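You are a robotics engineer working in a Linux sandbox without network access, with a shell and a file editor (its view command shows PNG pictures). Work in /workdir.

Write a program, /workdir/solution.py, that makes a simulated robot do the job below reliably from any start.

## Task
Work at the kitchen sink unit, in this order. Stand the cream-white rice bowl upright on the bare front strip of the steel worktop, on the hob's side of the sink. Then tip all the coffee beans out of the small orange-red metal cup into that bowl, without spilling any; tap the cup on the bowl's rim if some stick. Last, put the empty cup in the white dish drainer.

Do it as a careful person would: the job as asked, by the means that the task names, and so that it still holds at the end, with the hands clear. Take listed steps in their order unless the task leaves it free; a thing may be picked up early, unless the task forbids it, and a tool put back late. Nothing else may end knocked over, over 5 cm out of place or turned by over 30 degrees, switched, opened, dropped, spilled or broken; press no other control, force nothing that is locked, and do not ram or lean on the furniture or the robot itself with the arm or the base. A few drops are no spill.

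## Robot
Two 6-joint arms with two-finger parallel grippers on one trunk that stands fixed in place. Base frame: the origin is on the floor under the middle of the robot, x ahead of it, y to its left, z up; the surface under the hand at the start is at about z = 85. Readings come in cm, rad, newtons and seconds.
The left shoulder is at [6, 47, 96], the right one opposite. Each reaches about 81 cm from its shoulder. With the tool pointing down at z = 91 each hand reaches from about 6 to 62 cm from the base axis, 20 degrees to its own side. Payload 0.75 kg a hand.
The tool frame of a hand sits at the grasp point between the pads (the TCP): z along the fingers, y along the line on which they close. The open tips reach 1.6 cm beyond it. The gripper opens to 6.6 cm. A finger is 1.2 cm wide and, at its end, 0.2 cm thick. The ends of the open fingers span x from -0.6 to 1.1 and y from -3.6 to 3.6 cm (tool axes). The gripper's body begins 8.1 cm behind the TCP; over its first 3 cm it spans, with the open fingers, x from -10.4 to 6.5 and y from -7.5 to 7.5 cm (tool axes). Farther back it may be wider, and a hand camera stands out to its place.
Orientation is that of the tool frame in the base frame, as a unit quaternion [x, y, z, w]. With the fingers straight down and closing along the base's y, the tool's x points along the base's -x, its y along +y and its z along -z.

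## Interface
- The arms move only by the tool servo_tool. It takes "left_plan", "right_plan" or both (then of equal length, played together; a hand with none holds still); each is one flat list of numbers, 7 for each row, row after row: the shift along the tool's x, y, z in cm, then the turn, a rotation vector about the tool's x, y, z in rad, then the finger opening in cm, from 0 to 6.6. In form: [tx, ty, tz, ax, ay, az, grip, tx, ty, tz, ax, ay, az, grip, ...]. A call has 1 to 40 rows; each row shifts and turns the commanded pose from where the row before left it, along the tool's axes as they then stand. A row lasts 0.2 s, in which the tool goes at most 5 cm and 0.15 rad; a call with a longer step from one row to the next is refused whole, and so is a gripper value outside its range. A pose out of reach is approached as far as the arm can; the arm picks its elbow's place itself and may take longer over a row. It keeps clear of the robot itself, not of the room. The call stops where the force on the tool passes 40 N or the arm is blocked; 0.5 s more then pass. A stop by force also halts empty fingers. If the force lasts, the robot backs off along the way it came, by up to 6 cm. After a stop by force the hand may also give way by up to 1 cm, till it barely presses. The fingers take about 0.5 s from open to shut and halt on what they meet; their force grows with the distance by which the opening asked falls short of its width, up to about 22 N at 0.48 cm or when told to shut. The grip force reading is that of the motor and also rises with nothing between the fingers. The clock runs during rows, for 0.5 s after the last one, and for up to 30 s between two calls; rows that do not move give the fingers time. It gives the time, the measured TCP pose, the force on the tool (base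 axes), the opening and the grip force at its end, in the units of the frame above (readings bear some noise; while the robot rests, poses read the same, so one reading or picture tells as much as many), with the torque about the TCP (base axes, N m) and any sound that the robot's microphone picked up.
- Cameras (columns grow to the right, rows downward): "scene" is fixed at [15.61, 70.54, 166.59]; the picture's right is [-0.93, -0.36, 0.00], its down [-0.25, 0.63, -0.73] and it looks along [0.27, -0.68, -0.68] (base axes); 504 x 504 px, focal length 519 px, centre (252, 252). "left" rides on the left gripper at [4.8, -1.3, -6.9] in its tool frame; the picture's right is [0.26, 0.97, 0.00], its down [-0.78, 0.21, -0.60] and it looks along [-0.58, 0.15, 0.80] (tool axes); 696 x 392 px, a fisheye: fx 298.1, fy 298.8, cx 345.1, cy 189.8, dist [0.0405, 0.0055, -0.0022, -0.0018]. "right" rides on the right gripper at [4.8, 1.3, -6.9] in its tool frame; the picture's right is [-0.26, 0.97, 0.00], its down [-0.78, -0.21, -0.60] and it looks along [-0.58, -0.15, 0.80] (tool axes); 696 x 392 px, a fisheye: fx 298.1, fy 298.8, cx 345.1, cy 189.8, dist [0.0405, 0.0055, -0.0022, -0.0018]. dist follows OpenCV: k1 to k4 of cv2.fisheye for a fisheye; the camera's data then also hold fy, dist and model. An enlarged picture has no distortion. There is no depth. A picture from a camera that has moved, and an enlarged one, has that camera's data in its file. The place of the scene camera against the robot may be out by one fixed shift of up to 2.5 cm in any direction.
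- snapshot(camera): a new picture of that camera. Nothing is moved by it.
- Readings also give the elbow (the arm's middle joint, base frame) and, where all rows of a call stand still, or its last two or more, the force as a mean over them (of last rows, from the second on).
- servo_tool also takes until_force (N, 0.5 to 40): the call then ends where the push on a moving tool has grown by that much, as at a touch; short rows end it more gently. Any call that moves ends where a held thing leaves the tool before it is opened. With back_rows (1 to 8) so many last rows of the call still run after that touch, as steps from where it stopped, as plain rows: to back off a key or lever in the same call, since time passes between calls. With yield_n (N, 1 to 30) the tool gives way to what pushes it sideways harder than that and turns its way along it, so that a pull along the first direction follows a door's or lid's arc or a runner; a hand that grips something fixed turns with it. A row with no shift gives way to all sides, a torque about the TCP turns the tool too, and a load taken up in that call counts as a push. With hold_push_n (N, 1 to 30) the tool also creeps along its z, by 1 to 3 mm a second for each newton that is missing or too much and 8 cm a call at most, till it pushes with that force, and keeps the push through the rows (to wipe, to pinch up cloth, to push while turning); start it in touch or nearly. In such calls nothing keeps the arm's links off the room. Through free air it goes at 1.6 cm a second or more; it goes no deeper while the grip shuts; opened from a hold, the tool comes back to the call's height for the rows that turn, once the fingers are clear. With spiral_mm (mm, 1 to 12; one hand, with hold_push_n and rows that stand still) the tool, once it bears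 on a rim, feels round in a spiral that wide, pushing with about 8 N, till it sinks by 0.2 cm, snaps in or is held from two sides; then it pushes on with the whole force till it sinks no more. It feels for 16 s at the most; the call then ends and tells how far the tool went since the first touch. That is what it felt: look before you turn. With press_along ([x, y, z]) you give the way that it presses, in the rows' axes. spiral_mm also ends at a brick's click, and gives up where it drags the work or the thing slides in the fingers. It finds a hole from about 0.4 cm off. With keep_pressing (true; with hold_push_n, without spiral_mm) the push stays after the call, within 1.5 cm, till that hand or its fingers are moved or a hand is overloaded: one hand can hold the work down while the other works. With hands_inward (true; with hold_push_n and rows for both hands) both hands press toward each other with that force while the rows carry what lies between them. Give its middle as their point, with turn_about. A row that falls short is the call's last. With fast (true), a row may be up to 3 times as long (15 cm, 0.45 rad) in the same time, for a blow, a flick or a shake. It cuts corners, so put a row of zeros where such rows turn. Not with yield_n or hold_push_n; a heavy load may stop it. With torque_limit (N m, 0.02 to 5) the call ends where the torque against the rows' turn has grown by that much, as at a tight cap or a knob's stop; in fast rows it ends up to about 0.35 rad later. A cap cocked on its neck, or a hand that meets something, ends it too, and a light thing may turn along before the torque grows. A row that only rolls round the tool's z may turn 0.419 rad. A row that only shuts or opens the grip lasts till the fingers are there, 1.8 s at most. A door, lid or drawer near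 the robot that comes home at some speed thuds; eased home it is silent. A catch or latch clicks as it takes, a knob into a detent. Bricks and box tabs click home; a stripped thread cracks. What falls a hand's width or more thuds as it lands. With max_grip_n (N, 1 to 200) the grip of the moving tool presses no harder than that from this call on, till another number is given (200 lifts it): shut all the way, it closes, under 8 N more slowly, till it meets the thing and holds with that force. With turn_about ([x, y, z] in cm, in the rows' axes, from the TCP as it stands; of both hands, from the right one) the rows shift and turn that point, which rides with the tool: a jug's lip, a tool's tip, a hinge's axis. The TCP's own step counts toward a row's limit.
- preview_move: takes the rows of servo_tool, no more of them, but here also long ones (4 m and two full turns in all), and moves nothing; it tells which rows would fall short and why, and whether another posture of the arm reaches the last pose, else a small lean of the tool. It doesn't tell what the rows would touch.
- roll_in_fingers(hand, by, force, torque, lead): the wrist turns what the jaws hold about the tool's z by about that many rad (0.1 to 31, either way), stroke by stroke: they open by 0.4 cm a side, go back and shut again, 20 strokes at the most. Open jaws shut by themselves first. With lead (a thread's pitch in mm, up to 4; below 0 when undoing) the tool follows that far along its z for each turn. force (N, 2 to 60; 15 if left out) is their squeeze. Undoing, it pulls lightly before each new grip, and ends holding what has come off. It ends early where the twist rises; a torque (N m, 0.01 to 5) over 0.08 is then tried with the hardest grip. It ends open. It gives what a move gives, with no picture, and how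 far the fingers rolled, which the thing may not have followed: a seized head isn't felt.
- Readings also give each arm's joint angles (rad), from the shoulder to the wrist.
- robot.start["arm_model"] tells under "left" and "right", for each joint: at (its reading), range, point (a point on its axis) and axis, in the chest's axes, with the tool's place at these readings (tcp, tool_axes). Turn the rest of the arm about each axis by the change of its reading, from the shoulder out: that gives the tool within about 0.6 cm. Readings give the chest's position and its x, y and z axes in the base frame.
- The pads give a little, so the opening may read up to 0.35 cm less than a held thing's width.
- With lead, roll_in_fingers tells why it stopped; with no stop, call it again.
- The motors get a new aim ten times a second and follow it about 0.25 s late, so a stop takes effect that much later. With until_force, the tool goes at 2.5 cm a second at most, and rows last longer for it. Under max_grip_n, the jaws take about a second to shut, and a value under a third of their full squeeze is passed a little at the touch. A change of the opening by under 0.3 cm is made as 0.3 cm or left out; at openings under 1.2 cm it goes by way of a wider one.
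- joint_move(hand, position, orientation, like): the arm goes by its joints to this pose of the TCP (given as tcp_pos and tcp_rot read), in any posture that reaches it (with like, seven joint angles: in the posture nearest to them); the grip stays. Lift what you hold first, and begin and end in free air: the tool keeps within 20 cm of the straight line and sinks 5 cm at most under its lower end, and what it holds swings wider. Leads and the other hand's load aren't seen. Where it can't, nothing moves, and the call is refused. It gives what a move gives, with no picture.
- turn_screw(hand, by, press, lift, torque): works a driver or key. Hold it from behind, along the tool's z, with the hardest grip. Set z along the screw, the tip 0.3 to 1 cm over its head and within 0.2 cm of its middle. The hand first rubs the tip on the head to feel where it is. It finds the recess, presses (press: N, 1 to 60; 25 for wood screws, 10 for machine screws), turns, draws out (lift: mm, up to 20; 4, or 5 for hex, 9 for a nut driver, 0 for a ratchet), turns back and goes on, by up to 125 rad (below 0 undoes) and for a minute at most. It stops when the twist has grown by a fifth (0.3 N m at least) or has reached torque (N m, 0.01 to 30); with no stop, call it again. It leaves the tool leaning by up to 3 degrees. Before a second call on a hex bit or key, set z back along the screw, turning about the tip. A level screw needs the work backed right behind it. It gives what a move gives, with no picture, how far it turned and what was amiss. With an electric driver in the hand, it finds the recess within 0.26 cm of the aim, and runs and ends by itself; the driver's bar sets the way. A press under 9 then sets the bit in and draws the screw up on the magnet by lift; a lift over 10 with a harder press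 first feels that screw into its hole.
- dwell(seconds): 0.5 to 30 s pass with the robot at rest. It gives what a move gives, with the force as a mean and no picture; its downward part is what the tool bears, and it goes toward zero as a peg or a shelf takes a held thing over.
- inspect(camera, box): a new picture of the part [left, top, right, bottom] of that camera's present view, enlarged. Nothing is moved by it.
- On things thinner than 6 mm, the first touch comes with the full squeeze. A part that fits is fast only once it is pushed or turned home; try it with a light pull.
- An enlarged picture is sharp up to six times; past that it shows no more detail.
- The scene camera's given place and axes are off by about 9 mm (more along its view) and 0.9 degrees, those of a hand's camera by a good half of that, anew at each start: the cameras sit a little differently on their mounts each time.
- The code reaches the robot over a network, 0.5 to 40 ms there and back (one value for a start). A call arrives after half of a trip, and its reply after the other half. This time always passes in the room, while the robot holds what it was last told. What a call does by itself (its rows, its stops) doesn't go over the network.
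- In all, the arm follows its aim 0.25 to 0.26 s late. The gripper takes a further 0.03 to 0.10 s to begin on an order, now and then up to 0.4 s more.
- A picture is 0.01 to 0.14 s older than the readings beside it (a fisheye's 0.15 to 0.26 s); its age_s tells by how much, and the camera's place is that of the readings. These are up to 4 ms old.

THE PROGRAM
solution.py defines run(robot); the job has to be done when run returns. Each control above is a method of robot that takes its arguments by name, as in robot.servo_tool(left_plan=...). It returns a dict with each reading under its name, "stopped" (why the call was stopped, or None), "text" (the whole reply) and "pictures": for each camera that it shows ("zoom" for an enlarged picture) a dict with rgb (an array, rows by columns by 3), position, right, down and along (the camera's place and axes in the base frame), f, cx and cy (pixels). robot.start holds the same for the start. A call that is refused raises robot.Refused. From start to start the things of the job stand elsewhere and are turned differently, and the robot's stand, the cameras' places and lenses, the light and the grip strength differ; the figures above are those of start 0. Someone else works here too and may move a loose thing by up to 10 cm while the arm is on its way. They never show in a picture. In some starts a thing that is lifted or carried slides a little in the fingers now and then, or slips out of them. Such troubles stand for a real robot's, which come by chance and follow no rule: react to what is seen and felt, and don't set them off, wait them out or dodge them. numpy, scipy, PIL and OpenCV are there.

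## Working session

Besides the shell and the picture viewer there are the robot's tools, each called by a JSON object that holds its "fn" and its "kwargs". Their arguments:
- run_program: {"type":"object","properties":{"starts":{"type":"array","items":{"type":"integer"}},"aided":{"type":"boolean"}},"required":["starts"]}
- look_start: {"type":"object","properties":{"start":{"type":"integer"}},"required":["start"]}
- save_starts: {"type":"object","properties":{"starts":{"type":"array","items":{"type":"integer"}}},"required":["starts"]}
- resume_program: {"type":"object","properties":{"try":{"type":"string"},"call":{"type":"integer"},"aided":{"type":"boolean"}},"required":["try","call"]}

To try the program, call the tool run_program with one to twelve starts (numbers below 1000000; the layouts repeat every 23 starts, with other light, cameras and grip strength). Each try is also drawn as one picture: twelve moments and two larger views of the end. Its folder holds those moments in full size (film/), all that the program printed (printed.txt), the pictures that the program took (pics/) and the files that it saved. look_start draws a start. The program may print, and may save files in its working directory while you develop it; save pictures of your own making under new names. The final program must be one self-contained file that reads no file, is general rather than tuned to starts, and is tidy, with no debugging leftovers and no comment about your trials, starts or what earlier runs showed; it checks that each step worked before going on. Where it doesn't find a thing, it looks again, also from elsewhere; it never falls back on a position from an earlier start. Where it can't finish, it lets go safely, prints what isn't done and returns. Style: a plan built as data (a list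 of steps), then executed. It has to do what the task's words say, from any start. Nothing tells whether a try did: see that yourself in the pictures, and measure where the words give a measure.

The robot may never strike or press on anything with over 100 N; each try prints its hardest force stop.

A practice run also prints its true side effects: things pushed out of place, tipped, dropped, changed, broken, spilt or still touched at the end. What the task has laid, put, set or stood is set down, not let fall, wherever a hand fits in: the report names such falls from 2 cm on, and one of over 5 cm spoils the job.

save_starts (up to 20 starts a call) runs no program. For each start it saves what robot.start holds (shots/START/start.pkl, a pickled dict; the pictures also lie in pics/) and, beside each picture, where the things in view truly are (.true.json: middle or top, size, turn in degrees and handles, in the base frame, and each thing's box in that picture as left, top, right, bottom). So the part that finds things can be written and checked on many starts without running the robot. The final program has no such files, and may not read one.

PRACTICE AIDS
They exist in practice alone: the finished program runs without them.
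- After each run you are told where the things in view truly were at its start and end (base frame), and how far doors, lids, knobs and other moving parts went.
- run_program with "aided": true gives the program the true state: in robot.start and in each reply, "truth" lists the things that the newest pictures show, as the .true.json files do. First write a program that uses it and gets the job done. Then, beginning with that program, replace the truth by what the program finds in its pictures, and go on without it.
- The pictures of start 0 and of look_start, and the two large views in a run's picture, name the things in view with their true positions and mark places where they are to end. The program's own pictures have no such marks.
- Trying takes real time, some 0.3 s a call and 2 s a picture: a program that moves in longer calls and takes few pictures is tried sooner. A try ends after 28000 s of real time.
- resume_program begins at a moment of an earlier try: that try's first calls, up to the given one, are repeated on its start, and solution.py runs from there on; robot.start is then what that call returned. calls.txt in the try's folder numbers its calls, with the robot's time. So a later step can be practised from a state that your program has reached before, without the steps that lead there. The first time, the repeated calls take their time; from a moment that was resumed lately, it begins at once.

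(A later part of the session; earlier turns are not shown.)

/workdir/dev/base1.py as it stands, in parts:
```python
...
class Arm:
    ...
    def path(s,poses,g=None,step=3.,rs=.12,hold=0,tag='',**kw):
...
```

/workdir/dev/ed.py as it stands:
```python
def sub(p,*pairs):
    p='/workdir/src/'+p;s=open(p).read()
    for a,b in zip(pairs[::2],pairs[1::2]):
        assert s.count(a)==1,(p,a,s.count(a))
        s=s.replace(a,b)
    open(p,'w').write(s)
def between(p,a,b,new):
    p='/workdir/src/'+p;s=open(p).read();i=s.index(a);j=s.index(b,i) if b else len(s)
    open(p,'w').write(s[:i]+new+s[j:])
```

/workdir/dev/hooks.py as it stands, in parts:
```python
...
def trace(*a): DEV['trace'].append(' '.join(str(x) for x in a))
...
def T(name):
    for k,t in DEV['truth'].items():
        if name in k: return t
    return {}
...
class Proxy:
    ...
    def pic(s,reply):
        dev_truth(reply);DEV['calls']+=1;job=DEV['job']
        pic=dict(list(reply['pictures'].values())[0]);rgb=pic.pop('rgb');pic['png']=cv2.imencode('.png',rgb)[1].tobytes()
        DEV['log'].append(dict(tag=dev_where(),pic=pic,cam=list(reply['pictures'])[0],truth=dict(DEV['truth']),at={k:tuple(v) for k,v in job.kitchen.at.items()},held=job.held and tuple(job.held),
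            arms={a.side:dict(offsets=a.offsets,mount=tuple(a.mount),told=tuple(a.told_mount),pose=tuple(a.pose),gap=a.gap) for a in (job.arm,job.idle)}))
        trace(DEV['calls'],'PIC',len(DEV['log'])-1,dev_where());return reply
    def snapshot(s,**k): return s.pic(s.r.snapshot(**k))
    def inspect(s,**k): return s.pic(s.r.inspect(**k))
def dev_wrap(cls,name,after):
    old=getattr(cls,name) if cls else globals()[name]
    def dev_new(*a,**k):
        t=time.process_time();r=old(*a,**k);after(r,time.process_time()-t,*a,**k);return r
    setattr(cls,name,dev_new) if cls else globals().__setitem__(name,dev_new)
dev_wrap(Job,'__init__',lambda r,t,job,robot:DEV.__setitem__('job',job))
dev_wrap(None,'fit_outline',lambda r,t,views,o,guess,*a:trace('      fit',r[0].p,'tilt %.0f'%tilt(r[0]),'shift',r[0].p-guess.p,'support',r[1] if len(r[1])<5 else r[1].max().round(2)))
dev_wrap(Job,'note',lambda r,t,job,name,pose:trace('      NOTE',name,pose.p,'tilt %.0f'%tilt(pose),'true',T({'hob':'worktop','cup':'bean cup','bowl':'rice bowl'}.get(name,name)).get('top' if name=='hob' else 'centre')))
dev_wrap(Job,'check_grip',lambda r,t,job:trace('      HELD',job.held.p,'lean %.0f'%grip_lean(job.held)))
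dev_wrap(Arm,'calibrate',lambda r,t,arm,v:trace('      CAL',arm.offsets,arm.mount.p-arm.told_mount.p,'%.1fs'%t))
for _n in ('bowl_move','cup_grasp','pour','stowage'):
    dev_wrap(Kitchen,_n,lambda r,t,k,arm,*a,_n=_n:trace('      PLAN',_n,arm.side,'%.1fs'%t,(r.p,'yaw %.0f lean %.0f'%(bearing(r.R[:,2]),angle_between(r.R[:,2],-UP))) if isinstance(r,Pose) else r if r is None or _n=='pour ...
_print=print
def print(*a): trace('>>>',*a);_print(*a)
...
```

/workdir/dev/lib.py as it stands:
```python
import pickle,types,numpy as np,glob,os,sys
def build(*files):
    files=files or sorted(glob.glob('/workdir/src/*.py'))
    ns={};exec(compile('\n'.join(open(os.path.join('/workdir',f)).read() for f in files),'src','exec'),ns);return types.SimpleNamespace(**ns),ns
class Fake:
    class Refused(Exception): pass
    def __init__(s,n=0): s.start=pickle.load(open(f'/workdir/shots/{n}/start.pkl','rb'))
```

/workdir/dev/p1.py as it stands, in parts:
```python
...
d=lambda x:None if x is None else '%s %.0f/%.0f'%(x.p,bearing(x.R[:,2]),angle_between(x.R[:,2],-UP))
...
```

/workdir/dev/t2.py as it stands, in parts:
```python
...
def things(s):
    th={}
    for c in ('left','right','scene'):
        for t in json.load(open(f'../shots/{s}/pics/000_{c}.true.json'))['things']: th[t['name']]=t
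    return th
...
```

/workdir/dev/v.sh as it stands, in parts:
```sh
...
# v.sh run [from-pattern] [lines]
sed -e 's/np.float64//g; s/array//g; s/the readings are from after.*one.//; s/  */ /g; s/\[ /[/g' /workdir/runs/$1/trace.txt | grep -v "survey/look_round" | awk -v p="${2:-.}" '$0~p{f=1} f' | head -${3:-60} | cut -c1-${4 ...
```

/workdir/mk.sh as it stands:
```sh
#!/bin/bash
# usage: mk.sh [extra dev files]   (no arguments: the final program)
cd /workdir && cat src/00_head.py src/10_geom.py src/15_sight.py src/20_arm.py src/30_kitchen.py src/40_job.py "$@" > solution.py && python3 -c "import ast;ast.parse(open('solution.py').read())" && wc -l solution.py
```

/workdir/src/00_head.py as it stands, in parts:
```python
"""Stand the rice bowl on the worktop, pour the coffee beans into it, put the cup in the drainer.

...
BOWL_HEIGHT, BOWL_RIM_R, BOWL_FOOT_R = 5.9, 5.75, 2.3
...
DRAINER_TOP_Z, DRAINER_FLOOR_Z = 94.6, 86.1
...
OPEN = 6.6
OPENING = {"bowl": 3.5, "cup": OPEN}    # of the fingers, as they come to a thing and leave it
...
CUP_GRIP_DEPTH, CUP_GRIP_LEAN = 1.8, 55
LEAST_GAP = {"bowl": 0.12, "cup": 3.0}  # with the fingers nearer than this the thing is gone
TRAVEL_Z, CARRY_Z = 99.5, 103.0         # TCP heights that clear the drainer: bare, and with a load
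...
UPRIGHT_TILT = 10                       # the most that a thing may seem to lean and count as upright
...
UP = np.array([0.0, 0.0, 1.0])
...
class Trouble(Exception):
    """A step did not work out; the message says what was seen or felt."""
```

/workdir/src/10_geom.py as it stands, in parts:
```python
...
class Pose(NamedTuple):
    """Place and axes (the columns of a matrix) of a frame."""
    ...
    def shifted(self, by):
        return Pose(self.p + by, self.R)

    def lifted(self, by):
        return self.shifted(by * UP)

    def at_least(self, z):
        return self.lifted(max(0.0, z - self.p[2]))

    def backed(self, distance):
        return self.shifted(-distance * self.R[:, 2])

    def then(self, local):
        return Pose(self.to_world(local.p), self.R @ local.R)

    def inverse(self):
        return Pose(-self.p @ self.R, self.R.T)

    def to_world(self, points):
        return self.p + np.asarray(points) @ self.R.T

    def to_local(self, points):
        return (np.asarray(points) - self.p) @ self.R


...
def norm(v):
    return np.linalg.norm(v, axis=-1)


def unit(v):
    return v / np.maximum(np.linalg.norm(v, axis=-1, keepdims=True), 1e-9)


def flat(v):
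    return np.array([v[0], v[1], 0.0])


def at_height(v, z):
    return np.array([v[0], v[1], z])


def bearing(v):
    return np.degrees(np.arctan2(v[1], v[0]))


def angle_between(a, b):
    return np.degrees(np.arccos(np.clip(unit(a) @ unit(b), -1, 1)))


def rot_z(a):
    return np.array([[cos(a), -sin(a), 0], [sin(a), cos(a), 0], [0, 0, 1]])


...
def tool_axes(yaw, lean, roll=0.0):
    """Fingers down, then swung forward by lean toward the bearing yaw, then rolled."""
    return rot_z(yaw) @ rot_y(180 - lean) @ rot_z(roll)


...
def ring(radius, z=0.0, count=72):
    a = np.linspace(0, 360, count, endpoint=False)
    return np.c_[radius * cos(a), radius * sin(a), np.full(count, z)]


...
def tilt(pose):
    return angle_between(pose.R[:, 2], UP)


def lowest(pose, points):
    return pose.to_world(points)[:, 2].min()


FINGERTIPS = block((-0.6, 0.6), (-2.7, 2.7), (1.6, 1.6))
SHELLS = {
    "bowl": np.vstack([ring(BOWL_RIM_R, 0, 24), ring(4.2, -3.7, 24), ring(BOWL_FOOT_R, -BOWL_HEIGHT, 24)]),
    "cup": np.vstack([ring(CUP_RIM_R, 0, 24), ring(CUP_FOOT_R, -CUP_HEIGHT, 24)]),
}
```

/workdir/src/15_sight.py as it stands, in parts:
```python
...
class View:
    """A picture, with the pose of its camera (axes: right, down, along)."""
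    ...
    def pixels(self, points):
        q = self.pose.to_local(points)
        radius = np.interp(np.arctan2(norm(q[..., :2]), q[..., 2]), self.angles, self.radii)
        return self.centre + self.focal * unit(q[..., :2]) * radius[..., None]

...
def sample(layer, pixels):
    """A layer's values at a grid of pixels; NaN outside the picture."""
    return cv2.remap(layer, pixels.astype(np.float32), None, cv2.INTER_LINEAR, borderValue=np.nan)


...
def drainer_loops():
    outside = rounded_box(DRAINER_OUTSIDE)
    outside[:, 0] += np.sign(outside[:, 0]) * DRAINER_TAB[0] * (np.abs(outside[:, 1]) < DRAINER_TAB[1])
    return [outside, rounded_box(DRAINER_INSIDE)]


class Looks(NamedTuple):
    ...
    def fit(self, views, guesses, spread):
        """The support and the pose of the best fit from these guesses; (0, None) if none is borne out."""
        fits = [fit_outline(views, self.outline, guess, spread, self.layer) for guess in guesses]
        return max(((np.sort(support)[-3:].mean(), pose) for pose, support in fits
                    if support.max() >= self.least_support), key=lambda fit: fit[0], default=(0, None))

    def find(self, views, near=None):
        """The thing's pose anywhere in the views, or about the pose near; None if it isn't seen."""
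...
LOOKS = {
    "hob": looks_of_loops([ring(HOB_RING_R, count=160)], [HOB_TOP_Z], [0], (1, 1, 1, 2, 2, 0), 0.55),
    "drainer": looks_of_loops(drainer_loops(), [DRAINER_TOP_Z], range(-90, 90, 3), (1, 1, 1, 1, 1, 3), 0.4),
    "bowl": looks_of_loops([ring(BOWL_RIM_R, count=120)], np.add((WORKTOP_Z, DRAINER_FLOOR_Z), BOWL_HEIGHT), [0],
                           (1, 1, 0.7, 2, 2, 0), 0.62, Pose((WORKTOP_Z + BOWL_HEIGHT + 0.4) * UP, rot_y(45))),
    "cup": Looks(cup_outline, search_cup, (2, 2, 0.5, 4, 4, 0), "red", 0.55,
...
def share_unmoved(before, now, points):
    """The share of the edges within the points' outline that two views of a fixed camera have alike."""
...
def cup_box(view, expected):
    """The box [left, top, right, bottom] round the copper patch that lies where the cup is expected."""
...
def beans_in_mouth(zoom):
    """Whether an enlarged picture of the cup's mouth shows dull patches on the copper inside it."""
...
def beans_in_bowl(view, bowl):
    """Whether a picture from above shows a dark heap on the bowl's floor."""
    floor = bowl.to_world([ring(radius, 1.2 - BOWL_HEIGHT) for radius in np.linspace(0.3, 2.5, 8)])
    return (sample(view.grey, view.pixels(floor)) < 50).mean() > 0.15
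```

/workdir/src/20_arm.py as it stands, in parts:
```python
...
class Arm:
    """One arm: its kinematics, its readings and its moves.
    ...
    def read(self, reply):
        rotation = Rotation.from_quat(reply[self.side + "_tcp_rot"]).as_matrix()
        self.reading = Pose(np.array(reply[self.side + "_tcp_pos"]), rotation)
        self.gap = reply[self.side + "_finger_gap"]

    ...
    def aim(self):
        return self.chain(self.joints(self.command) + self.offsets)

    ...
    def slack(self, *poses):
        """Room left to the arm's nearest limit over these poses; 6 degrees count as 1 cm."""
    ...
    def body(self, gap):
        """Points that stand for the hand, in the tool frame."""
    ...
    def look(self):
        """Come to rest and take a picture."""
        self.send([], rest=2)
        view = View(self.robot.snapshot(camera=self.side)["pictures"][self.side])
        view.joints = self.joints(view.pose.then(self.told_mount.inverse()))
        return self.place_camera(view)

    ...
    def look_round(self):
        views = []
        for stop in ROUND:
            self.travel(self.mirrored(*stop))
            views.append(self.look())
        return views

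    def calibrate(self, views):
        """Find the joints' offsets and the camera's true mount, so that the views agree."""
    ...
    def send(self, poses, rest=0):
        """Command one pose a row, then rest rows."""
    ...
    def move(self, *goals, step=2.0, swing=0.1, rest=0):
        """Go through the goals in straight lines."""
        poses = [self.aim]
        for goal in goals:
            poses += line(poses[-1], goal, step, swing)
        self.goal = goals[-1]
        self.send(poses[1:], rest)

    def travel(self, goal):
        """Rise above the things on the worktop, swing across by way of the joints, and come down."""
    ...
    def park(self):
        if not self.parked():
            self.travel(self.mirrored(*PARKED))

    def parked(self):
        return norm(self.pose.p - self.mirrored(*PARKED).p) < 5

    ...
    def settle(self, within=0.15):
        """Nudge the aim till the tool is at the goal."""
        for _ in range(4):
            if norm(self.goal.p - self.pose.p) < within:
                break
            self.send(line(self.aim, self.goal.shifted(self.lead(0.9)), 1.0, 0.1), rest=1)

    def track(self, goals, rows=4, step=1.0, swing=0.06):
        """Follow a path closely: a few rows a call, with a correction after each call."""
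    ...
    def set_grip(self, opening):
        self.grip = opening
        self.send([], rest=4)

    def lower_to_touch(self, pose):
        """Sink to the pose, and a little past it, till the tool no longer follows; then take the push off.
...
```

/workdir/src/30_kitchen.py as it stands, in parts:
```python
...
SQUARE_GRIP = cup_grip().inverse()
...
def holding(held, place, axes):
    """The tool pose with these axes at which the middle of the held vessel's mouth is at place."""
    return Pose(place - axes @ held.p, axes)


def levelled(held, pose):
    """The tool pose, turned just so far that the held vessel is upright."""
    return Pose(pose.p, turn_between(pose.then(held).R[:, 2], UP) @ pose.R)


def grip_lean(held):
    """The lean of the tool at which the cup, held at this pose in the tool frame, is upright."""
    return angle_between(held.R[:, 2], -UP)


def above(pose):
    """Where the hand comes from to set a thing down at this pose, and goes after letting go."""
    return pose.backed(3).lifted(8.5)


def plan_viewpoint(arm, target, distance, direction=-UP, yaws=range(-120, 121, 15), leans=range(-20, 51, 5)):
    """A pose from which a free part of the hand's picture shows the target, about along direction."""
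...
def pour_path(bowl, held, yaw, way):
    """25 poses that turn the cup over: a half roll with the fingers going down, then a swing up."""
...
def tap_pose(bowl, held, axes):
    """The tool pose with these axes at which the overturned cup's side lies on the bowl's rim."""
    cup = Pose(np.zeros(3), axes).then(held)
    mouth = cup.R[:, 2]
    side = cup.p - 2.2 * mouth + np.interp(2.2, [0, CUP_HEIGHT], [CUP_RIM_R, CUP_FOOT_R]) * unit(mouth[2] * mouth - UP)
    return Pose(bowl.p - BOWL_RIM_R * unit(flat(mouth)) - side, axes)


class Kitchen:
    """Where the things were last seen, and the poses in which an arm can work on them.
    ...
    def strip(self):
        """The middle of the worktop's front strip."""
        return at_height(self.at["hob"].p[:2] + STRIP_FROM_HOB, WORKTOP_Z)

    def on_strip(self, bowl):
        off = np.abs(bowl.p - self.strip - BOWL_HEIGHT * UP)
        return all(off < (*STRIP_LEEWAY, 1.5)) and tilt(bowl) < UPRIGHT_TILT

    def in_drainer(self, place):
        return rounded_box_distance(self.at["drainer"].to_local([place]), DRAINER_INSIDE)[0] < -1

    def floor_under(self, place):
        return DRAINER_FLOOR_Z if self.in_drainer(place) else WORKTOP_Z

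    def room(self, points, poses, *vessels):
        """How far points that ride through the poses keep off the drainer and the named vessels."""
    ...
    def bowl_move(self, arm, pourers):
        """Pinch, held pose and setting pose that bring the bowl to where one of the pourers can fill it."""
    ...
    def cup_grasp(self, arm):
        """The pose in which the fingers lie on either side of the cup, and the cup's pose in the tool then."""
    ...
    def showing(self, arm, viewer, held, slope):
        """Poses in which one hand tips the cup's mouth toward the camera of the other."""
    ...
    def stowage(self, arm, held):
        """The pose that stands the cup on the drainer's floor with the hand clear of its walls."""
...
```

```bash
cd /workdir && cat > src/40_job.py <<'EOF'
# ---------------------------------------------------------------- the job

class Job:
    """The steps of the job, and what is known of its progress."""

    def __init__(self, robot):
        self.robot, self.kitchen = robot, Kitchen()
        self.arm, self.idle = Arm(robot, "left"), Arm(robot, "right")
        self.seen = set()           # the things that were seen in their place since last handled
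        self.scene_before = None    # the scene camera's view when the drainer was last found
        self.held = None            # the load's pose in the tool frame
        self.taken_at = None        # the tool's pose where its load was picked up
        self.setting = None         # the tool's pose where it is to set the bowl down
        self.slopes = itertools.cycle((45, 35, 55))     # at which the cup is shown, look after look
        self.surveyed = self.poured = self.cup_empty = self.bowl_filled = False

    # What holds.

    def bowl_stands(self):
        return "bowl" in self.seen and self.kitchen.on_strip(self.kitchen.at["bowl"])

    def cup_stowed(self):
        return self.poured and "cup" in self.seen and self.kitchen.in_drainer(self.kitchen.at["cup"].p)

    def hands_clear(self):
        return all(arm.parked() and not arm.load for arm in (self.arm, self.idle))

    # Looking.

    def note(self, name, pose):
        """Keep a sighting. A slight lean is taken for true of the cup alone, which may stand on a lip."""
        level = name != "cup" and tilt(pose) < UPRIGHT_TILT
        self.kitchen.at[name] = Pose(pose.p, rot_z(bearing(pose.R[:, 0]))) if level else pose
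        self.seen.add(name)

    def scene(self):
        return View(self.robot.snapshot(camera="scene")["pictures"]["scene"])

    def find_all(self, calibrating=False):
        """Let the hand look round, and note every thing that it sees and does not hold."""
        self.scene_before = self.scene()
        views = self.arm.look_round()
        if calibrating:
            self.arm.calibrate(views)
        for name, looks in LOOKS.items():
            self.seen.discard(name)
            if name != self.arm.load and (found := looks.find(views)):
                self.note(name, found)

    def make_out(self, name, viewpoints, go):
        """Look from one viewpoint after another till the thing is told; a toppled one takes three views."""
        views = []
        self.seen.discard(name)
        for viewpoint in filter(None, viewpoints):
            go(viewpoint)
            views.append(self.arm.look())
            found = LOOKS[name].find(views, self.kitchen.at[name])
            if found and (tilt(found) < UPRIGHT_TILT or len(views) >= 3):
                self.note(name, found)
                break
        return name in self.seen

    def locate(self, name):
        """Find the bowl or the cup afresh: from above, else from the sides, else from all round."""
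        ways = (20, (0, 0, -1)), (30, (0, 0.6, -1)), (30, (0, -0.6, -1)), (30, (0.8, 0, -1))
        viewpoints = (plan_viewpoint(self.arm, self.kitchen.at[name].p, distance, np.array(direction))
                      for distance, direction in ways)
        if not self.make_out(name, viewpoints, self.arm.travel):
            self.find_all()
        if name not in self.seen:
            raise Trouble(f"the {name} is not to be seen")

    def drainer_stayed(self):
        """Whether the scene camera shows the drainer as before; if not, it is found afresh."""
        outline = self.kitchen.at["drainer"].to_world(drainer_loops()[0])
        if share_unmoved(self.scene_before, self.scene(), outline) > 0.25:
            return True
        self.find_all()
        if "drainer" not in self.seen:
            raise Trouble("the drainer is not to be seen")
        return False

    def check_grip(self):
        """See how the load now sits in the fingers."""
        view = self.arm.look()
        tool = view.pose.then(self.arm.mount.inverse())
        in_fingers = bowl_in_fingers if self.arm.load == "bowl" else cup_in_fingers
        if load := in_fingers(view, tool, self.held):
            self.held = tool.inverse().then(load)

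    def beans_in_cup(self):
        """Show the cup's inside to the other hand's camera."""
        shown, seeing = self.kitchen.showing(self.arm, self.idle, self.held, next(self.slopes))
        if not shown:
            raise Trouble("the cup cannot be shown to the other hand")
        self.arm.travel(shown)
        try:
            self.idle.travel(seeing)
            box = cup_box(self.idle.look(), self.arm.pose.then(self.held).p)
            return beans_in_mouth(View(self.robot.inspect(camera=self.idle.side, box=box)["pictures"]["zoom"]))
        finally:
            self.idle.park()

    # Handling.

    def require(self, plan, what):
        """Pass a plan on; where this arm has none, the work goes over to the other."""
        if plan is None:
            self.surveyed = False
            raise Trouble(f"the {self.arm.side} arm has no way to {what}")
        return plan

    def pick_up(self, name, grasp, held):
        """Close in on a thing, aiming anew at each stop; grip it, and lift it a little."""
        arm, thing = self.arm, self.kitchen.at[name]
        hold = thing.to_local(grasp.p)
        arm.travel(grasp.backed(8))
        arm.grip = OPENING[name]
        for back in (8, 4.5):
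            arm.track([grasp.backed(back)], rows=2)
            _, seen = LOOKS[name].fit([arm.look()], [thing], (0.6, 0.6, 0.6, 3, 3, 0))
            if not seen or norm(seen.p - thing.p) > 1.5:
                raise Trouble(f"the {name} is no longer where it was")
            thing, grasp = seen, Pose(seen.to_world(hold), grasp.R)
        arm.track([grasp], rows=2, step=0.8)
        arm.settle()
        self.seen.discard(name)
        arm.set_grip(0)
        arm.load, self.held, self.taken_at = name, held, grasp
        arm.move(grasp.lifted(3), step=0.6)

    def set_down(self, pose, leeway):
        """From above the pose, lower the load till it stands, at most leeway too high; let go and draw back."""
        arm, name, place = self.arm, self.arm.load, pose.then(self.held).p
        self.check_grip()
        pose = holding(self.held, place, pose.R)
        hang = min(lowest(pose.then(self.held), SHELLS[name]), lowest(pose, FINGERTIPS))
        too_high = arm.lower_to_touch(pose.lifted(self.kitchen.floor_under(place) - hang))
        if too_high > leeway:
            arm.move(above(pose), step=1.2, rest=4)
            raise Trouble(f"the {name} met something {too_high:.1f} cm above where it should stand")
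        self.kitchen.at[name], arm.load = Pose(arm.pose.then(self.held).p, np.eye(3)), None
        arm.set_grip(OPENING[name])
        arm.move(above(arm.aim), step=1.2, rest=4)
        arm.settle(1.0)
        arm.grip = OPEN

    def put_back(self):
        """Set down what the hand holds where it was picked up."""
        if self.arm.load:
            over = above(self.taken_at)
            self.arm.move(self.arm.aim.at_least(CARRY_Z), over.at_least(CARRY_Z), over)
            self.set_down(self.taken_at, 4)

    def recover(self):
        """After a trouble: take note of a lost load, and bring an empty hand up into free air."""
        arm = self.arm
        if arm.load and arm.gap < LEAST_GAP[arm.load]:
            place = at_height(arm.pose.then(self.held).p, self.kitchen.at[arm.load].p[2])
            self.kitchen.at[arm.load], arm.load = Pose(place, np.eye(3)), None
        if not arm.load:
            arm.grip = max(arm.grip, OPENING["bowl"])
            arm.move(arm.aim.at_least(TRAVEL_Z), step=1.2, rest=3)
            arm.grip = OPEN

    # The steps.

    def survey(self):
        """Change to the other arm, and let it look round to find its own errors and the things."""
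        self.put_back()
        self.arm, self.idle = self.idle, self.arm
        self.idle.park()
        self.find_all(calibrating=True)
        if missing := [name for name in LOOKS if name not in self.kitchen.at]:
            raise Trouble(f"the {self.arm.side} hand did not see the " + " or the ".join(missing))
        self.surveyed = True

    def take_bowl(self):
        arm, kitchen, last = self.arm, self.kitchen, self.kitchen.at["bowl"]
        self.put_back()
        if "cup" not in self.seen:
            self.locate("cup")
        self.locate("bowl")
        if self.bowl_stands():
            return
        if norm(kitchen.at["bowl"].p - last.p) > 1.5:
            self.drainer_stayed()
        pourers = [one for one in (arm, self.idle) if kitchen.cup_grasp(one) and kitchen.stowage(one, SQUARE_GRIP)]
        pinch, held, self.setting = self.require(kitchen.bowl_move(arm, pourers), "move the bowl")
        self.pick_up("bowl", pinch, held)
        arm.move(levelled(held, arm.goal.backed(5).at_least(CARRY_Z)), step=1.5, rest=3)
        arm.settle(1.0)
        self.check_grip()
        if lowest(arm.goal.then(self.held), SHELLS["bowl"]) < DRAINER_TOP_Z + 1.5:
            self.put_back()
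            raise Trouble("the bowl has slid down the fingers")

    def stand_bowl(self):
        over = above(self.setting)
        try:
            self.arm.move(self.arm.goal.at_least(CARRY_Z), over.at_least(CARRY_Z), over, swing=0.08)
            self.set_down(self.setting, 2.5)
        except Trouble:
            if self.arm.gap >= LEAST_GAP["bowl"]:
                self.seen.discard("cup")
                self.put_back()
            raise
        self.locate("bowl")
        if not self.bowl_stands():
            raise Trouble("the bowl does not stand upright on the strip")

    def take_cup(self):
        arm, kitchen = self.arm, self.kitchen
        self.locate("cup")
        if self.cup_stowed():
            return
        if not self.cup_empty:
            self.require(kitchen.pour(arm, kitchen.at["bowl"], SQUARE_GRIP), "pour into the bowl")
        self.require(kitchen.stowage(arm, SQUARE_GRIP), "reach into the drainer")
        self.pick_up("cup", *self.require(kitchen.cup_grasp(arm), "grip the cup"))
        self.check_grip()

    def aim_at_bowl(self):
        """Carry the cup, nearly upright, to where the bowl shows beside it, and see where that is now."""
        arm, bowl = self.arm, self.kitchen.at["bowl"]
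        yaw, _ = self.require(self.kitchen.pour(arm, bowl, self.held), "pour into the bowl")
        yaws, leans = yaw + np.arange(-30, 31, 10), grip_lean(self.held) - np.array([15, 20, 25])
        viewpoints = (plan_viewpoint(arm, bowl.p, distance, -UP, yaws + turned, leans)
                      for distance, turned in ((20, 0), (30, 0), (30, 45), (30, -45)))
        arm.move(arm.goal.at_least(TRAVEL_Z), step=1.2)
        self.make_out("bowl", viewpoints, partial(arm.move, step=1.5, swing=0.08))
        if not self.bowl_stands():
            raise Trouble("the bowl is no longer to be seen standing on the strip")

    def pour(self, tap=False):
        """Turn the cup over above the bowl, allowing for how it sits in the fingers, and turn it back."""
        arm = self.arm
        self.aim_at_bowl()
        self.check_grip()
        bowl, passed = self.kitchen.at["bowl"], []
        style = self.kitchen.pour(arm, bowl, self.held)
        if not style or abs(grip_lean(self.held) - CUP_GRIP_LEAN) > 20:
            self.put_back()
            raise Trouble("the cup cannot be poured as it is held")
        arm.move(pour_path(bowl, self.held, *style)[0].lifted(2.5), step=1.5, swing=0.08)
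        try:
            for first, last, swing in ((0, 7, 0.1), (7, 13, 0.1), (13, 19, 0.03), (19, 25, 0.03)):
                self.check_grip()
                passed += pour_path(bowl, self.held, *style)[first:last]
                arm.track(passed[first:], swing=swing)
            arm.send([], rest=8)
            self.poured = True
            if tap:
                self.tap(bowl, passed)
        finally:
            if arm.gap >= LEAST_GAP["cup"]:
                arm.move(*[pose.lifted(2) for pose in reversed(passed)] or [arm.goal])

    def tap(self, bowl, path):
        """Knock the overturned cup's side on the bowl's rim, so lightly that the bowl does not tip."""
        arm = self.arm
        self.check_grip()
        touch = self.kitchen.tap(arm, bowl, self.held, path)
        if not touch:
            raise Trouble("there is no room to tap the cup on the rim")
        arm.track([arm.goal.lifted(1), touch.lifted(3), touch.lifted(1.5)])
        arm.settle()
        raised = arm.aim
        arm.send([raised.lifted(by) for stroke in (1.1, 1.25, 1.4) for by in (-stroke, -stroke, 1.5, 0, 0)])
        arm.track([touch.lifted(3)])

    def empty_cup(self):
        self.cup_empty = not self.beans_in_cup()
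        if not self.cup_empty:
            self.pour(tap=True)

    def stow_cup(self):
        arm = self.arm
        self.check_grip()
        pose = self.require(self.kitchen.stowage(arm, self.held), "set the cup in the drainer")
        over = above(pose)
        arm.travel(over.shifted(-8 * unit(flat(over.p - arm.shoulder))).at_least(CARRY_Z))
        if not self.drainer_stayed():
            return
        arm.move(over)
        self.set_down(pose, 1.8)
        self.locate("cup")
        if not self.cup_stowed():
            raise Trouble("the cup is not in the drainer")

    def check_bowl(self):
        self.locate("bowl")
        self.bowl_filled = beans_in_bowl(self.arm.look(), self.kitchen.at["bowl"])
        if not self.bowl_filled:
            raise Trouble("the bowl shows no beans")

    def withdraw(self):
        self.put_back()
        self.arm.park()
        self.idle.park()


class Step(NamedTuple):
    name: str
    action: Callable
    done: Callable
    vital: bool = True      # whether the later steps have to wait for this one


PLAN = [
    Step("find the things", Job.survey, lambda job: job.surveyed),
    Step("take the bowl", Job.take_bowl, lambda job: job.arm.load == "bowl" or job.bowl_stands()),
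    Step("stand the bowl on the front strip", Job.stand_bowl, Job.bowl_stands),
    Step("take the cup", Job.take_cup, lambda job: job.arm.load == "cup" or job.cup_stowed()),
    Step("tip the beans into the bowl", Job.pour, lambda job: job.poured),
    Step("get the last bean out of the cup", Job.empty_cup, lambda job: job.cup_empty, vital=False),
    Step("put the cup in the drainer", Job.stow_cup, Job.cup_stowed),
    Step("see the beans in the bowl", Job.check_bowl, lambda job: job.bowl_filled, vital=False),
    Step("draw the hands back", Job.withdraw, Job.hands_clear),
]
TRIES = 5


def attempt(job, name, action):
    """Run an action; on trouble say so and get the hand out of it."""
    try:
        action(job)
    except Trouble as trouble:
        print(f"Trouble, trying to {name}: {trouble}.")
        if action is not Job.recover:
            attempt(job, "get clear", Job.recover)


def run(robot):
    """Keep working on the first step of the plan that does not hold, till all do or one runs out of tries."""
    job, tries = Job(robot), Counter()
    while True:
        step = next((step for step in PLAN if not step.done(job) and (step.vital or tries[step] < TRIES)), None)
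        if step is None or tries[step] == TRIES:
            break
        tries[step] += 1
        attempt(job, step.name, step.action)
    if not job.hands_clear():
        attempt(job, "let go", Job.withdraw)
    undone = [step.name for step in PLAN if not step.done(job)]
    print("Not done: " + "; ".join(undone) + "." if undone else "The job is done.")
EOF
python3 - <<'EOF'
import re
# blank lines between the parts
for f in ('10_geom','15_sight','20_arm','30_kitchen','40_job'):
    p=f'/workdir/src/{f}.py';s=open(p).read().strip('\n')+'\n'
    open(p,'w').write(('' if f=='10_geom' else '\n\n')+s)
p='/workdir/dev/hooks.py';s=open(p).read()
s=s.replace("""for _n in ('bowl_move','cup_grasp','pour','stowage'):
    dev_wrap(Kitchen,_n,lambda r,t,k,arm,*a,_n=_n:trace('      PLAN',_n,arm.side,'%.1fs'%t,(r.p,'yaw %.0f lean %.0f'%(bearing(r.R[:,2]),angle_between(r.R[:,2],-UP))) if isinstance(r,Pose) else r if r is None or _n=='pour' else [(x.p,'%.0f/%.0f'%(bearing(x.R[:,2]),angle_between(x.R[:,2],-UP))) for x in r]))""",
"""def dev_pose(x): return (x.p,'%.0f/%.0f'%(bearing(x.R[:,2]),angle_between(x.R[:,2],-UP)))
for _n in ('bowl_move','cup_grasp','pour','stowage','tap'):
    dev_wrap(Kitchen,_n,lambda r,t,k,arm,*a,_n=_n:trace('      PLAN',_n,arm.side,'%.1fs'%t,dev_pose(r) if isinstance(r,Pose) else r if r is None or _n=='pour' else [dev_pose(x) for x in r[::2]]))
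dev_wrap(Arm,'lower_to_touch',lambda r,t,arm,p:trace('      TOUCH %.2f'%r))
dev_wrap(None,'beans_in_mouth',lambda r,t,*a:trace('      BEANS_IN_CUP',r))
dev_wrap(None,'beans_in_bowl',lambda r,t,view,bowl:trace('      BEANS_IN_BOWL',r,np.percentile(sample(view.grey,view.pixels(bowl.to_world([ring(radius,1.2-BOWL_HEIGHT) for radius in np.linspace(0.3,2.5,8)]))),[5,15,30,50,90])))""")
s=s.replace("""trace('      HELD',job.held.p,'lean %.0f'%grip_lean(job.held)))""","""trace('      HELD',job.arm.load,job.held.p,'lean %.0f'%grip_lean(job.held),'tilt %.0f'%tilt(job.arm.pose.then(job.held)),'mid',job.arm.pose.then(job.held).to_world([0,0,-2.9 if job.arm.load=='bowl' else -2.55]),'true',*[T('rice bowl' if job.arm.load=='bowl' else 'bean cup').get(k) for k in ('centre','tilt')]))""")
s=s.replace("trace('      fit',r[0].p,","trace('      fit',r[0].p,")
open(p,'w').write(s)
EOF
tail -5 src/00_head.py; head -5 src/10_geom.py; ./mk.sh dev/hooks.py; python3 -m pyflakes solution.py 2>&1 | head; cat dev/p1.py
```

```text
class Trouble(Exception):
    """A step did not work out; the message says what was seen or felt."""


# ---------------------------------------------------------------- geometry

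class Pose(NamedTuple):
    """Place and axes (the columns of a matrix) of a frame."""
    p: np.ndarray
1342 solution.py
python3.13: No module named pyflakes
from lib import *
import json,time
m,ns=build();globals().update(ns)
np.set_printoptions(precision=1,suppress=True,linewidth=200)
def truth(n):
    out={}
    for f in glob.glob(f'/workdir/shots/{n}/**/*.true.json',recursive=True):
        d=json.load(open(f))
        for t in (d if isinstance(d,list) else d.get('things',d)): out[t['name']]=t
    return out
def kitchen(n):
    t=truth(n);g=lambda s:[v for k,v in t.items() if s in k][0];K=Kitchen();dr=g('drainer');d=np.array(dr['centre'])
    K.at=dict(hob=Pose(at_height(d+[2.3,-33.5,0],86.6),np.eye(3)),drainer=Pose(at_height(d,94.6),rot_z(dr['yaw'])),bowl=Pose(np.array(g('rice bowl')['centre'])+[0,0,2.95],np.eye(3)),cup=Pose(np.array(g('bean cup')['centre'])+[0,0,2.5],np.eye(3)))
    return K
d=lambda x:None if x is None else '%s %.0f/%.0f'%(x.p,bearing(x.R[:,2]),angle_between(x.R[:,2],-UP))
if __name__=='__main__':
  for n in map(int,sys.argv[1:]):
    K=kitchen(n);arms=[Arm(Fake(n),s) for s in('right','left')];t=time.time()
    P=[a for a in arms if K.cup_grasp(a) and K.stowage(a,SQUARE_GRIP)];t1=time.time()
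    print(n,'cup',K.at['cup'].p,'strip',K.strip,'pourers',[a.side for a in P],'%.1fs'%(t1-t))
    for a in arms:
        t=time.time();r=K.bowl_move(a,P);print('   ',a.side,r and [d(x) for x in r],'%.1fs'%(time.time()-t))
        if r: break
    K.at['bowl']=r[2]
    for a in P:
        s=K.pour(a,r[2],SQUARE_GRIP);o=arms[1-arms.index(a)]
        if s:
            sh=[K.showing(a,o,SQUARE_GRIP,e) for e in (45,35,55)];a.load='cup'
            print('   ',a.side,'grasp',d(K.cup_grasp(a)),'pour',s,'stow',d(K.stowage(a,SQUARE_GRIP)),'show',[(x and round(a.slack(x),1),round(o.slack(y),1)) for x,y in sh],'side',d(plan_viewpoint(a,r[2].p,20,-UP,s[0]+np.arange(-30,31,10),[40,35,30])),'dr',d(plan_viewpoint(a,K.at['drainer'].p,30)));a.load=None
```

```bash
cd /workdir && cat > dev/e3.py <<'EOF'
from ed import *
sub('40_job.py','''        bowl, passed = self.kitchen.at["bowl"], []
''','''        bowl = self.kitchen.at["bowl"]
''','''        arm.move(pour_path(bowl, self.held, *style)[0].lifted(2.5), step=1.5, swing=0.08)
''','''        passed = pour_path(bowl, self.held, *style)[:1]
        arm.move(passed[0].lifted(2.5), step=1.5, swing=0.08)
''','''                passed += pour_path(bowl, self.held, *style)[first:last]
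                arm.track(passed[first:], swing=swing)
''','''                leg = pour_path(bowl, self.held, *style)[first:last]
                passed += leg
                arm.track(leg, swing=swing)
''',' for pose in reversed(passed)] or [arm.goal])',' for pose in reversed(passed)])')
EOF
cd dev && python3 e3.py && python3 - <<'EOF'
s=open('p1.py').read()
s=s[:s.index("if __name__")]+'''if __name__=='__main__':
  for n in map(int,sys.argv[1:]):
    K=kitchen(n);arms=[Arm(Fake(n),s) for s in('right','left')];t=time.time()
    P=[a for a in arms if K.cup_grasp(a) and K.stowage(a,SQUARE_GRIP)]
    for a in arms:
        r=K.bowl_move(a,P)
        if r: break
    spot=r[2].then(r[1]);K.at['bowl']=spot=Pose(spot.p,np.eye(3));out=[n,a.side[0],d(r[0]),'spot',spot.p,d(r[2])]
    for a in P:
        s=K.pour(a,spot,SQUARE_GRIP);o=arms[1-arms.index(a)]
        if s:
            sh=[K.showing(a,o,SQUARE_GRIP,e) for e in (45,35,55)];a.gap=5.2
            out+=[a.side[0],'grasp',d(K.cup_grasp(a)[0])[-6:],s,'show',[(x and int(a.slack(x)),int(o.slack(y))) for x,y in sh],'tap',d(K.tap(a,spot,SQUARE_GRIP,pour_path(spot,SQUARE_GRIP,*s)))[-7:]]
    print(*out,'%.0fs'%(time.time()-t))
'''
open('p1.py','w').write(s)
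EOF
seq 0 22 | xargs -P 6 -n 4 python3 p1.py | sort -n | sed 's/np.int64//g; s/  */ /g'
```

```text
0 r [51.9 -0.5 91.1] 40/23 spot [ 37. -32. 90.9] [ 33.6 -36.1 90.1] 50/23 r grasp 10/55 (-10, -1) show [(4, 9), (4, 8), (4, 7)] tap -10/49 8s
1 r [46.9 -0.5 91.1] 40/19 spot [ 32. -28. 90.9] [ 26.6 -28. 90.1] -0/23 r grasp 40/55 (-10, -1) show [(3, 9), (3, 8), (3, 8)] tap -10/49 9s
2 r [45.7 -6.2 91.1] -10/19 spot [ 32. -38. 90.9] [ 27.9 -34.6 90.1] -40/23 r grasp 35/55 (-50, -1) show [(3, 9), (3, 8), (3, 8)] tap -50/49 9s
3 r [51.9 -0.5 91.1] 40/23 spot [ 37. -28. 90.9] [ 33.6 -32.1 90.1] 50/23 r grasp 15/55 (0, -1) show [(4, 8), (4, 8), (4, 7)] tap 4] 0/49 7s
4 r [51.9 -5.5 91.1] 40/19 spot [ 37. -33. 90.9] [ 32.9 -36.4 90.1] 40/23 r grasp 15/55 (-20, -1) show [(4, 9), (4, 8), (4, 7)] tap -20/49 8s
5 r [46.9 -5.5 91.1] 40/19 spot [ 32. -33. 90.9] [ 27. -31.2 90.1] -20/23 r grasp 35/55 (-30, -1) show [(3, 9), (3, 8), (3, 8)] tap -30/49 9s
6 r [50.7 -8. 91.1] 10/19 spot [ 37. -38. 90.9] [ 32. -36.2 90.1] -20/23 r grasp 20/55 (-30, -1) show [(4, 9), (4, 8), (4, 7)] tap -30/49 8s
7 r [46.9 -5.5 91.1] 40/19 spot [ 32. -33. 90.9] [ 27. -31.2 90.1] -20/23 r grasp 40/55 (-30, -1) show [(3, 9), (3, 8), (3, 8)] tap -30/49 8s
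8 r [51.9 -0.5 91.1] 40/23 spot [ 37. -36. 90.9] [ 32.9 -39.4 90.1] 40/23 r grasp ] 5/55 (-20, -1) show [(4, 9), (4, 8), (4, 7)] tap -20/49 7s
9 r [51.9 -5.5 91.1] 40/19 spot [ 37. -33. 90.9] [ 32.9 -36.4 90.1] 40/23 r grasp 25/55 (-20, -1) show [(4, 9), (4, 8), (4, 7)] tap -20/49 8s
10 r [46.9 -0.5 91.1] 40/19 spot [ 32. -28. 90.9] [ 26.6 -28. 90.1] -0/23 r grasp 30/55 (-10, -1) show [(3, 9), (3, 8), (3, 8)] tap -10/49 9s
11 r [51.9 -0.5 91.1] 40/23 spot [ 37. -28. 90.9] [ 33.6 -32.1 90.1] 50/23 r grasp 25/55 (0, -1) show [(4, 8), (4, 8), (4, 7)] tap 4] 0/49 7s
12 r [46.9 -0.5 91.1] 40/19 spot [ 32. -28. 90.9] [ 26.6 -28. 90.1] -0/23 r grasp 35/55 (-10, -1) show [(3, 9), (3, 8), (3, 8)] tap -10/49 9s
13 l [46.9 14.5 91.1] 40/19 spot [32. -3. 90.9] [26.7 -2.1 90.1] -10/23 l grasp 45/55 (-10, 1) show [(3, 8), (3, 9), (3, 8)] tap -10/49 12s
14 r [46.9 -5.5 91.1] 40/19 spot [ 32. -33. 90.9] [ 27. -31.2 90.1] -20/23 r grasp 35/55 (-30, -1) show [(3, 9), (3, 8), (3, 8)] tap -30/49 9s
15 r [46.9 -5.5 91.1] 40/19 spot [ 32. -33. 90.9] [ 27. -31.2 90.1] -20/23 r grasp 35/55 (-30, -1) show [(3, 9), (3, 8), (3, 8)] tap -30/49 4s
16 r [46.9 -5.5 91.1] 40/19 spot [ 32. -35. 90.9] [ 27.4 -32.3 90.1] -30/23 r grasp 30/55 (-30, -1) show [(3, 9), (3, 8), (3, 8)] tap -30/49 9s
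17 r [46.9 -0.5 91.1] 40/19 spot [ 32. -28. 90.9] [ 26.6 -28. 90.1] -0/23 r grasp 35/55 (-10, -1) show [(3, 9), (3, 8), (3, 8)] tap -10/49 9s
18 r [45.7 -6.2 91.1] -10/19 spot [ 32. -38. 90.9] [ 27.9 -34.6 90.1] -40/23 r grasp 40/55 (-50, -1) show [(3, 9), (3, 8), (3, 8)] tap -50/49 9s
19 r [46.9 -5.5 91.1] 40/19 spot [ 32. -39. 90.9] [ 27.9 -35.6 90.1] -40/23 r grasp -45/55 (-50, -1) show [(3, 9), (3, 8), (3, 8)] tap -50/49 6s
20 r [45.7 -6.2 91.1] -10/19 spot [ 32. -38. 90.9] [ 27.9 -34.6 90.1] -40/23 r grasp -40/55 (-50, -1) show [(3, 9), (3, 8), (3, 8)] tap -50/49 9s
21 r [46.9 -5.5 91.1] 40/19 spot [ 32. -35. 90.9] [ 27.4 -32.3 90.1] -30/23 r grasp 30/55 (-30, -1) show [(3, 9), (3, 8), (3, 8)] tap -30/49 9s
22 r [51.9 -0.5 91.1] 40/23 spot [ 37. -36. 90.9] [ 32.9 -39.4 90.1] 40/23 r grasp ] 0/55 (-20, -1) show [(4, 9), (4, 8), (4, 7)] tap -20/49 8s
```

```bash
cd /workdir/dev && cat > e4.py <<'EOF'
from ed import *
between('30_kitchen.py','    def tap(','    def showing','''    def tap(self, arm, bowl, held, path):
        """The pose that lays the cup on the rim, tipped as nearly as may be as at the end of the pour."""
        taps = (tap_pose(bowl, held, pose.R) for pose in path[:-7:-1])
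        return next((tap for tap in taps if arm.slack(tap) > 0 and self.room(arm.body(arm.gap), [tap], "bowl") > 0.6), None)

''')
EOF
python3 e4.py; cat > p2.py <<'EOF'
from p1 import *
K=kitchen(1);a=Arm(Fake(1),'right');a.gap=5.2;spot=Pose(np.array([32,-28,90.9]),np.eye(3));K.at['bowl']=spot
for depth in (1.8,3,4.6):
  for lean in (48,55,64):
    held=Pose(-depth*UP,tool_axes(0,lean)).inverse();path=pour_path(spot,held,-10,-1)
    print(depth,lean,[round(K.room(a.body(5.2),[tap_pose(spot,held,p.R)],'bowl'),1) for p in path[:-7:-1]],'pour',round(min(K.room(a.body(5.2),[p],'bowl') for p in path),1),'floor',round(min(lowest(p,a.body(5.2)) for p in path),1))
EOF
python3 p2.py | sed 's/np.float64//g'; cd ..; cat > dev/p_tap.py <<'EOF'
# dev: the first pour stops short, so that beans stay behind
POUR_TILT=110
def dev_after(r,t,*a,**k):
    global POUR_TILT
    POUR_TILT=130
dev_wrap(Job,'pour',dev_after)
EOF
./mk.sh dev/hooks.py dev/p_tap.py
```

```text
1.8 48 [(0.7), (0.8), (1.1), (1.2), (1.2), (1.3)] pour 2.1 floor 87.0
1.8 55 [(0.8), (0.8), (0.9), (1.0), (1.0), (1.1)] pour 1.9 floor 87.6
1.8 64 [(0.6), (0.6), (0.7), (0.7), (0.8), (0.8)] pour 1.7 floor 89.6
3 48 [(-0.3), (0.1), (0.6), (0.9), (1.5), (2.0)] pour 1.7 floor 87.7
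3 55 [(0.2), (0.5), (1.0), (1.4), (1.9), (2.0)] pour 1.6 floor 88.4
3 64 [(1.0), (1.4), (1.6), (1.6), (1.7), (1.7)] pour 1.3 floor 90.3
4.6 48 [(-1.0), (-0.8), (-0.3), (-0.1), (0.5), (1.2)] pour 1.1 floor 88.7
4.6 55 [(-0.5), (-0.4), (0.2), (0.5), (1.0), (1.8)] pour 1.0 floor 89.4
4.6 64 [(0.4), (0.8), (1.2), (1.6), (2.2), (3.0)] pour 1.0 floor 90.7
1349 solution.py
```

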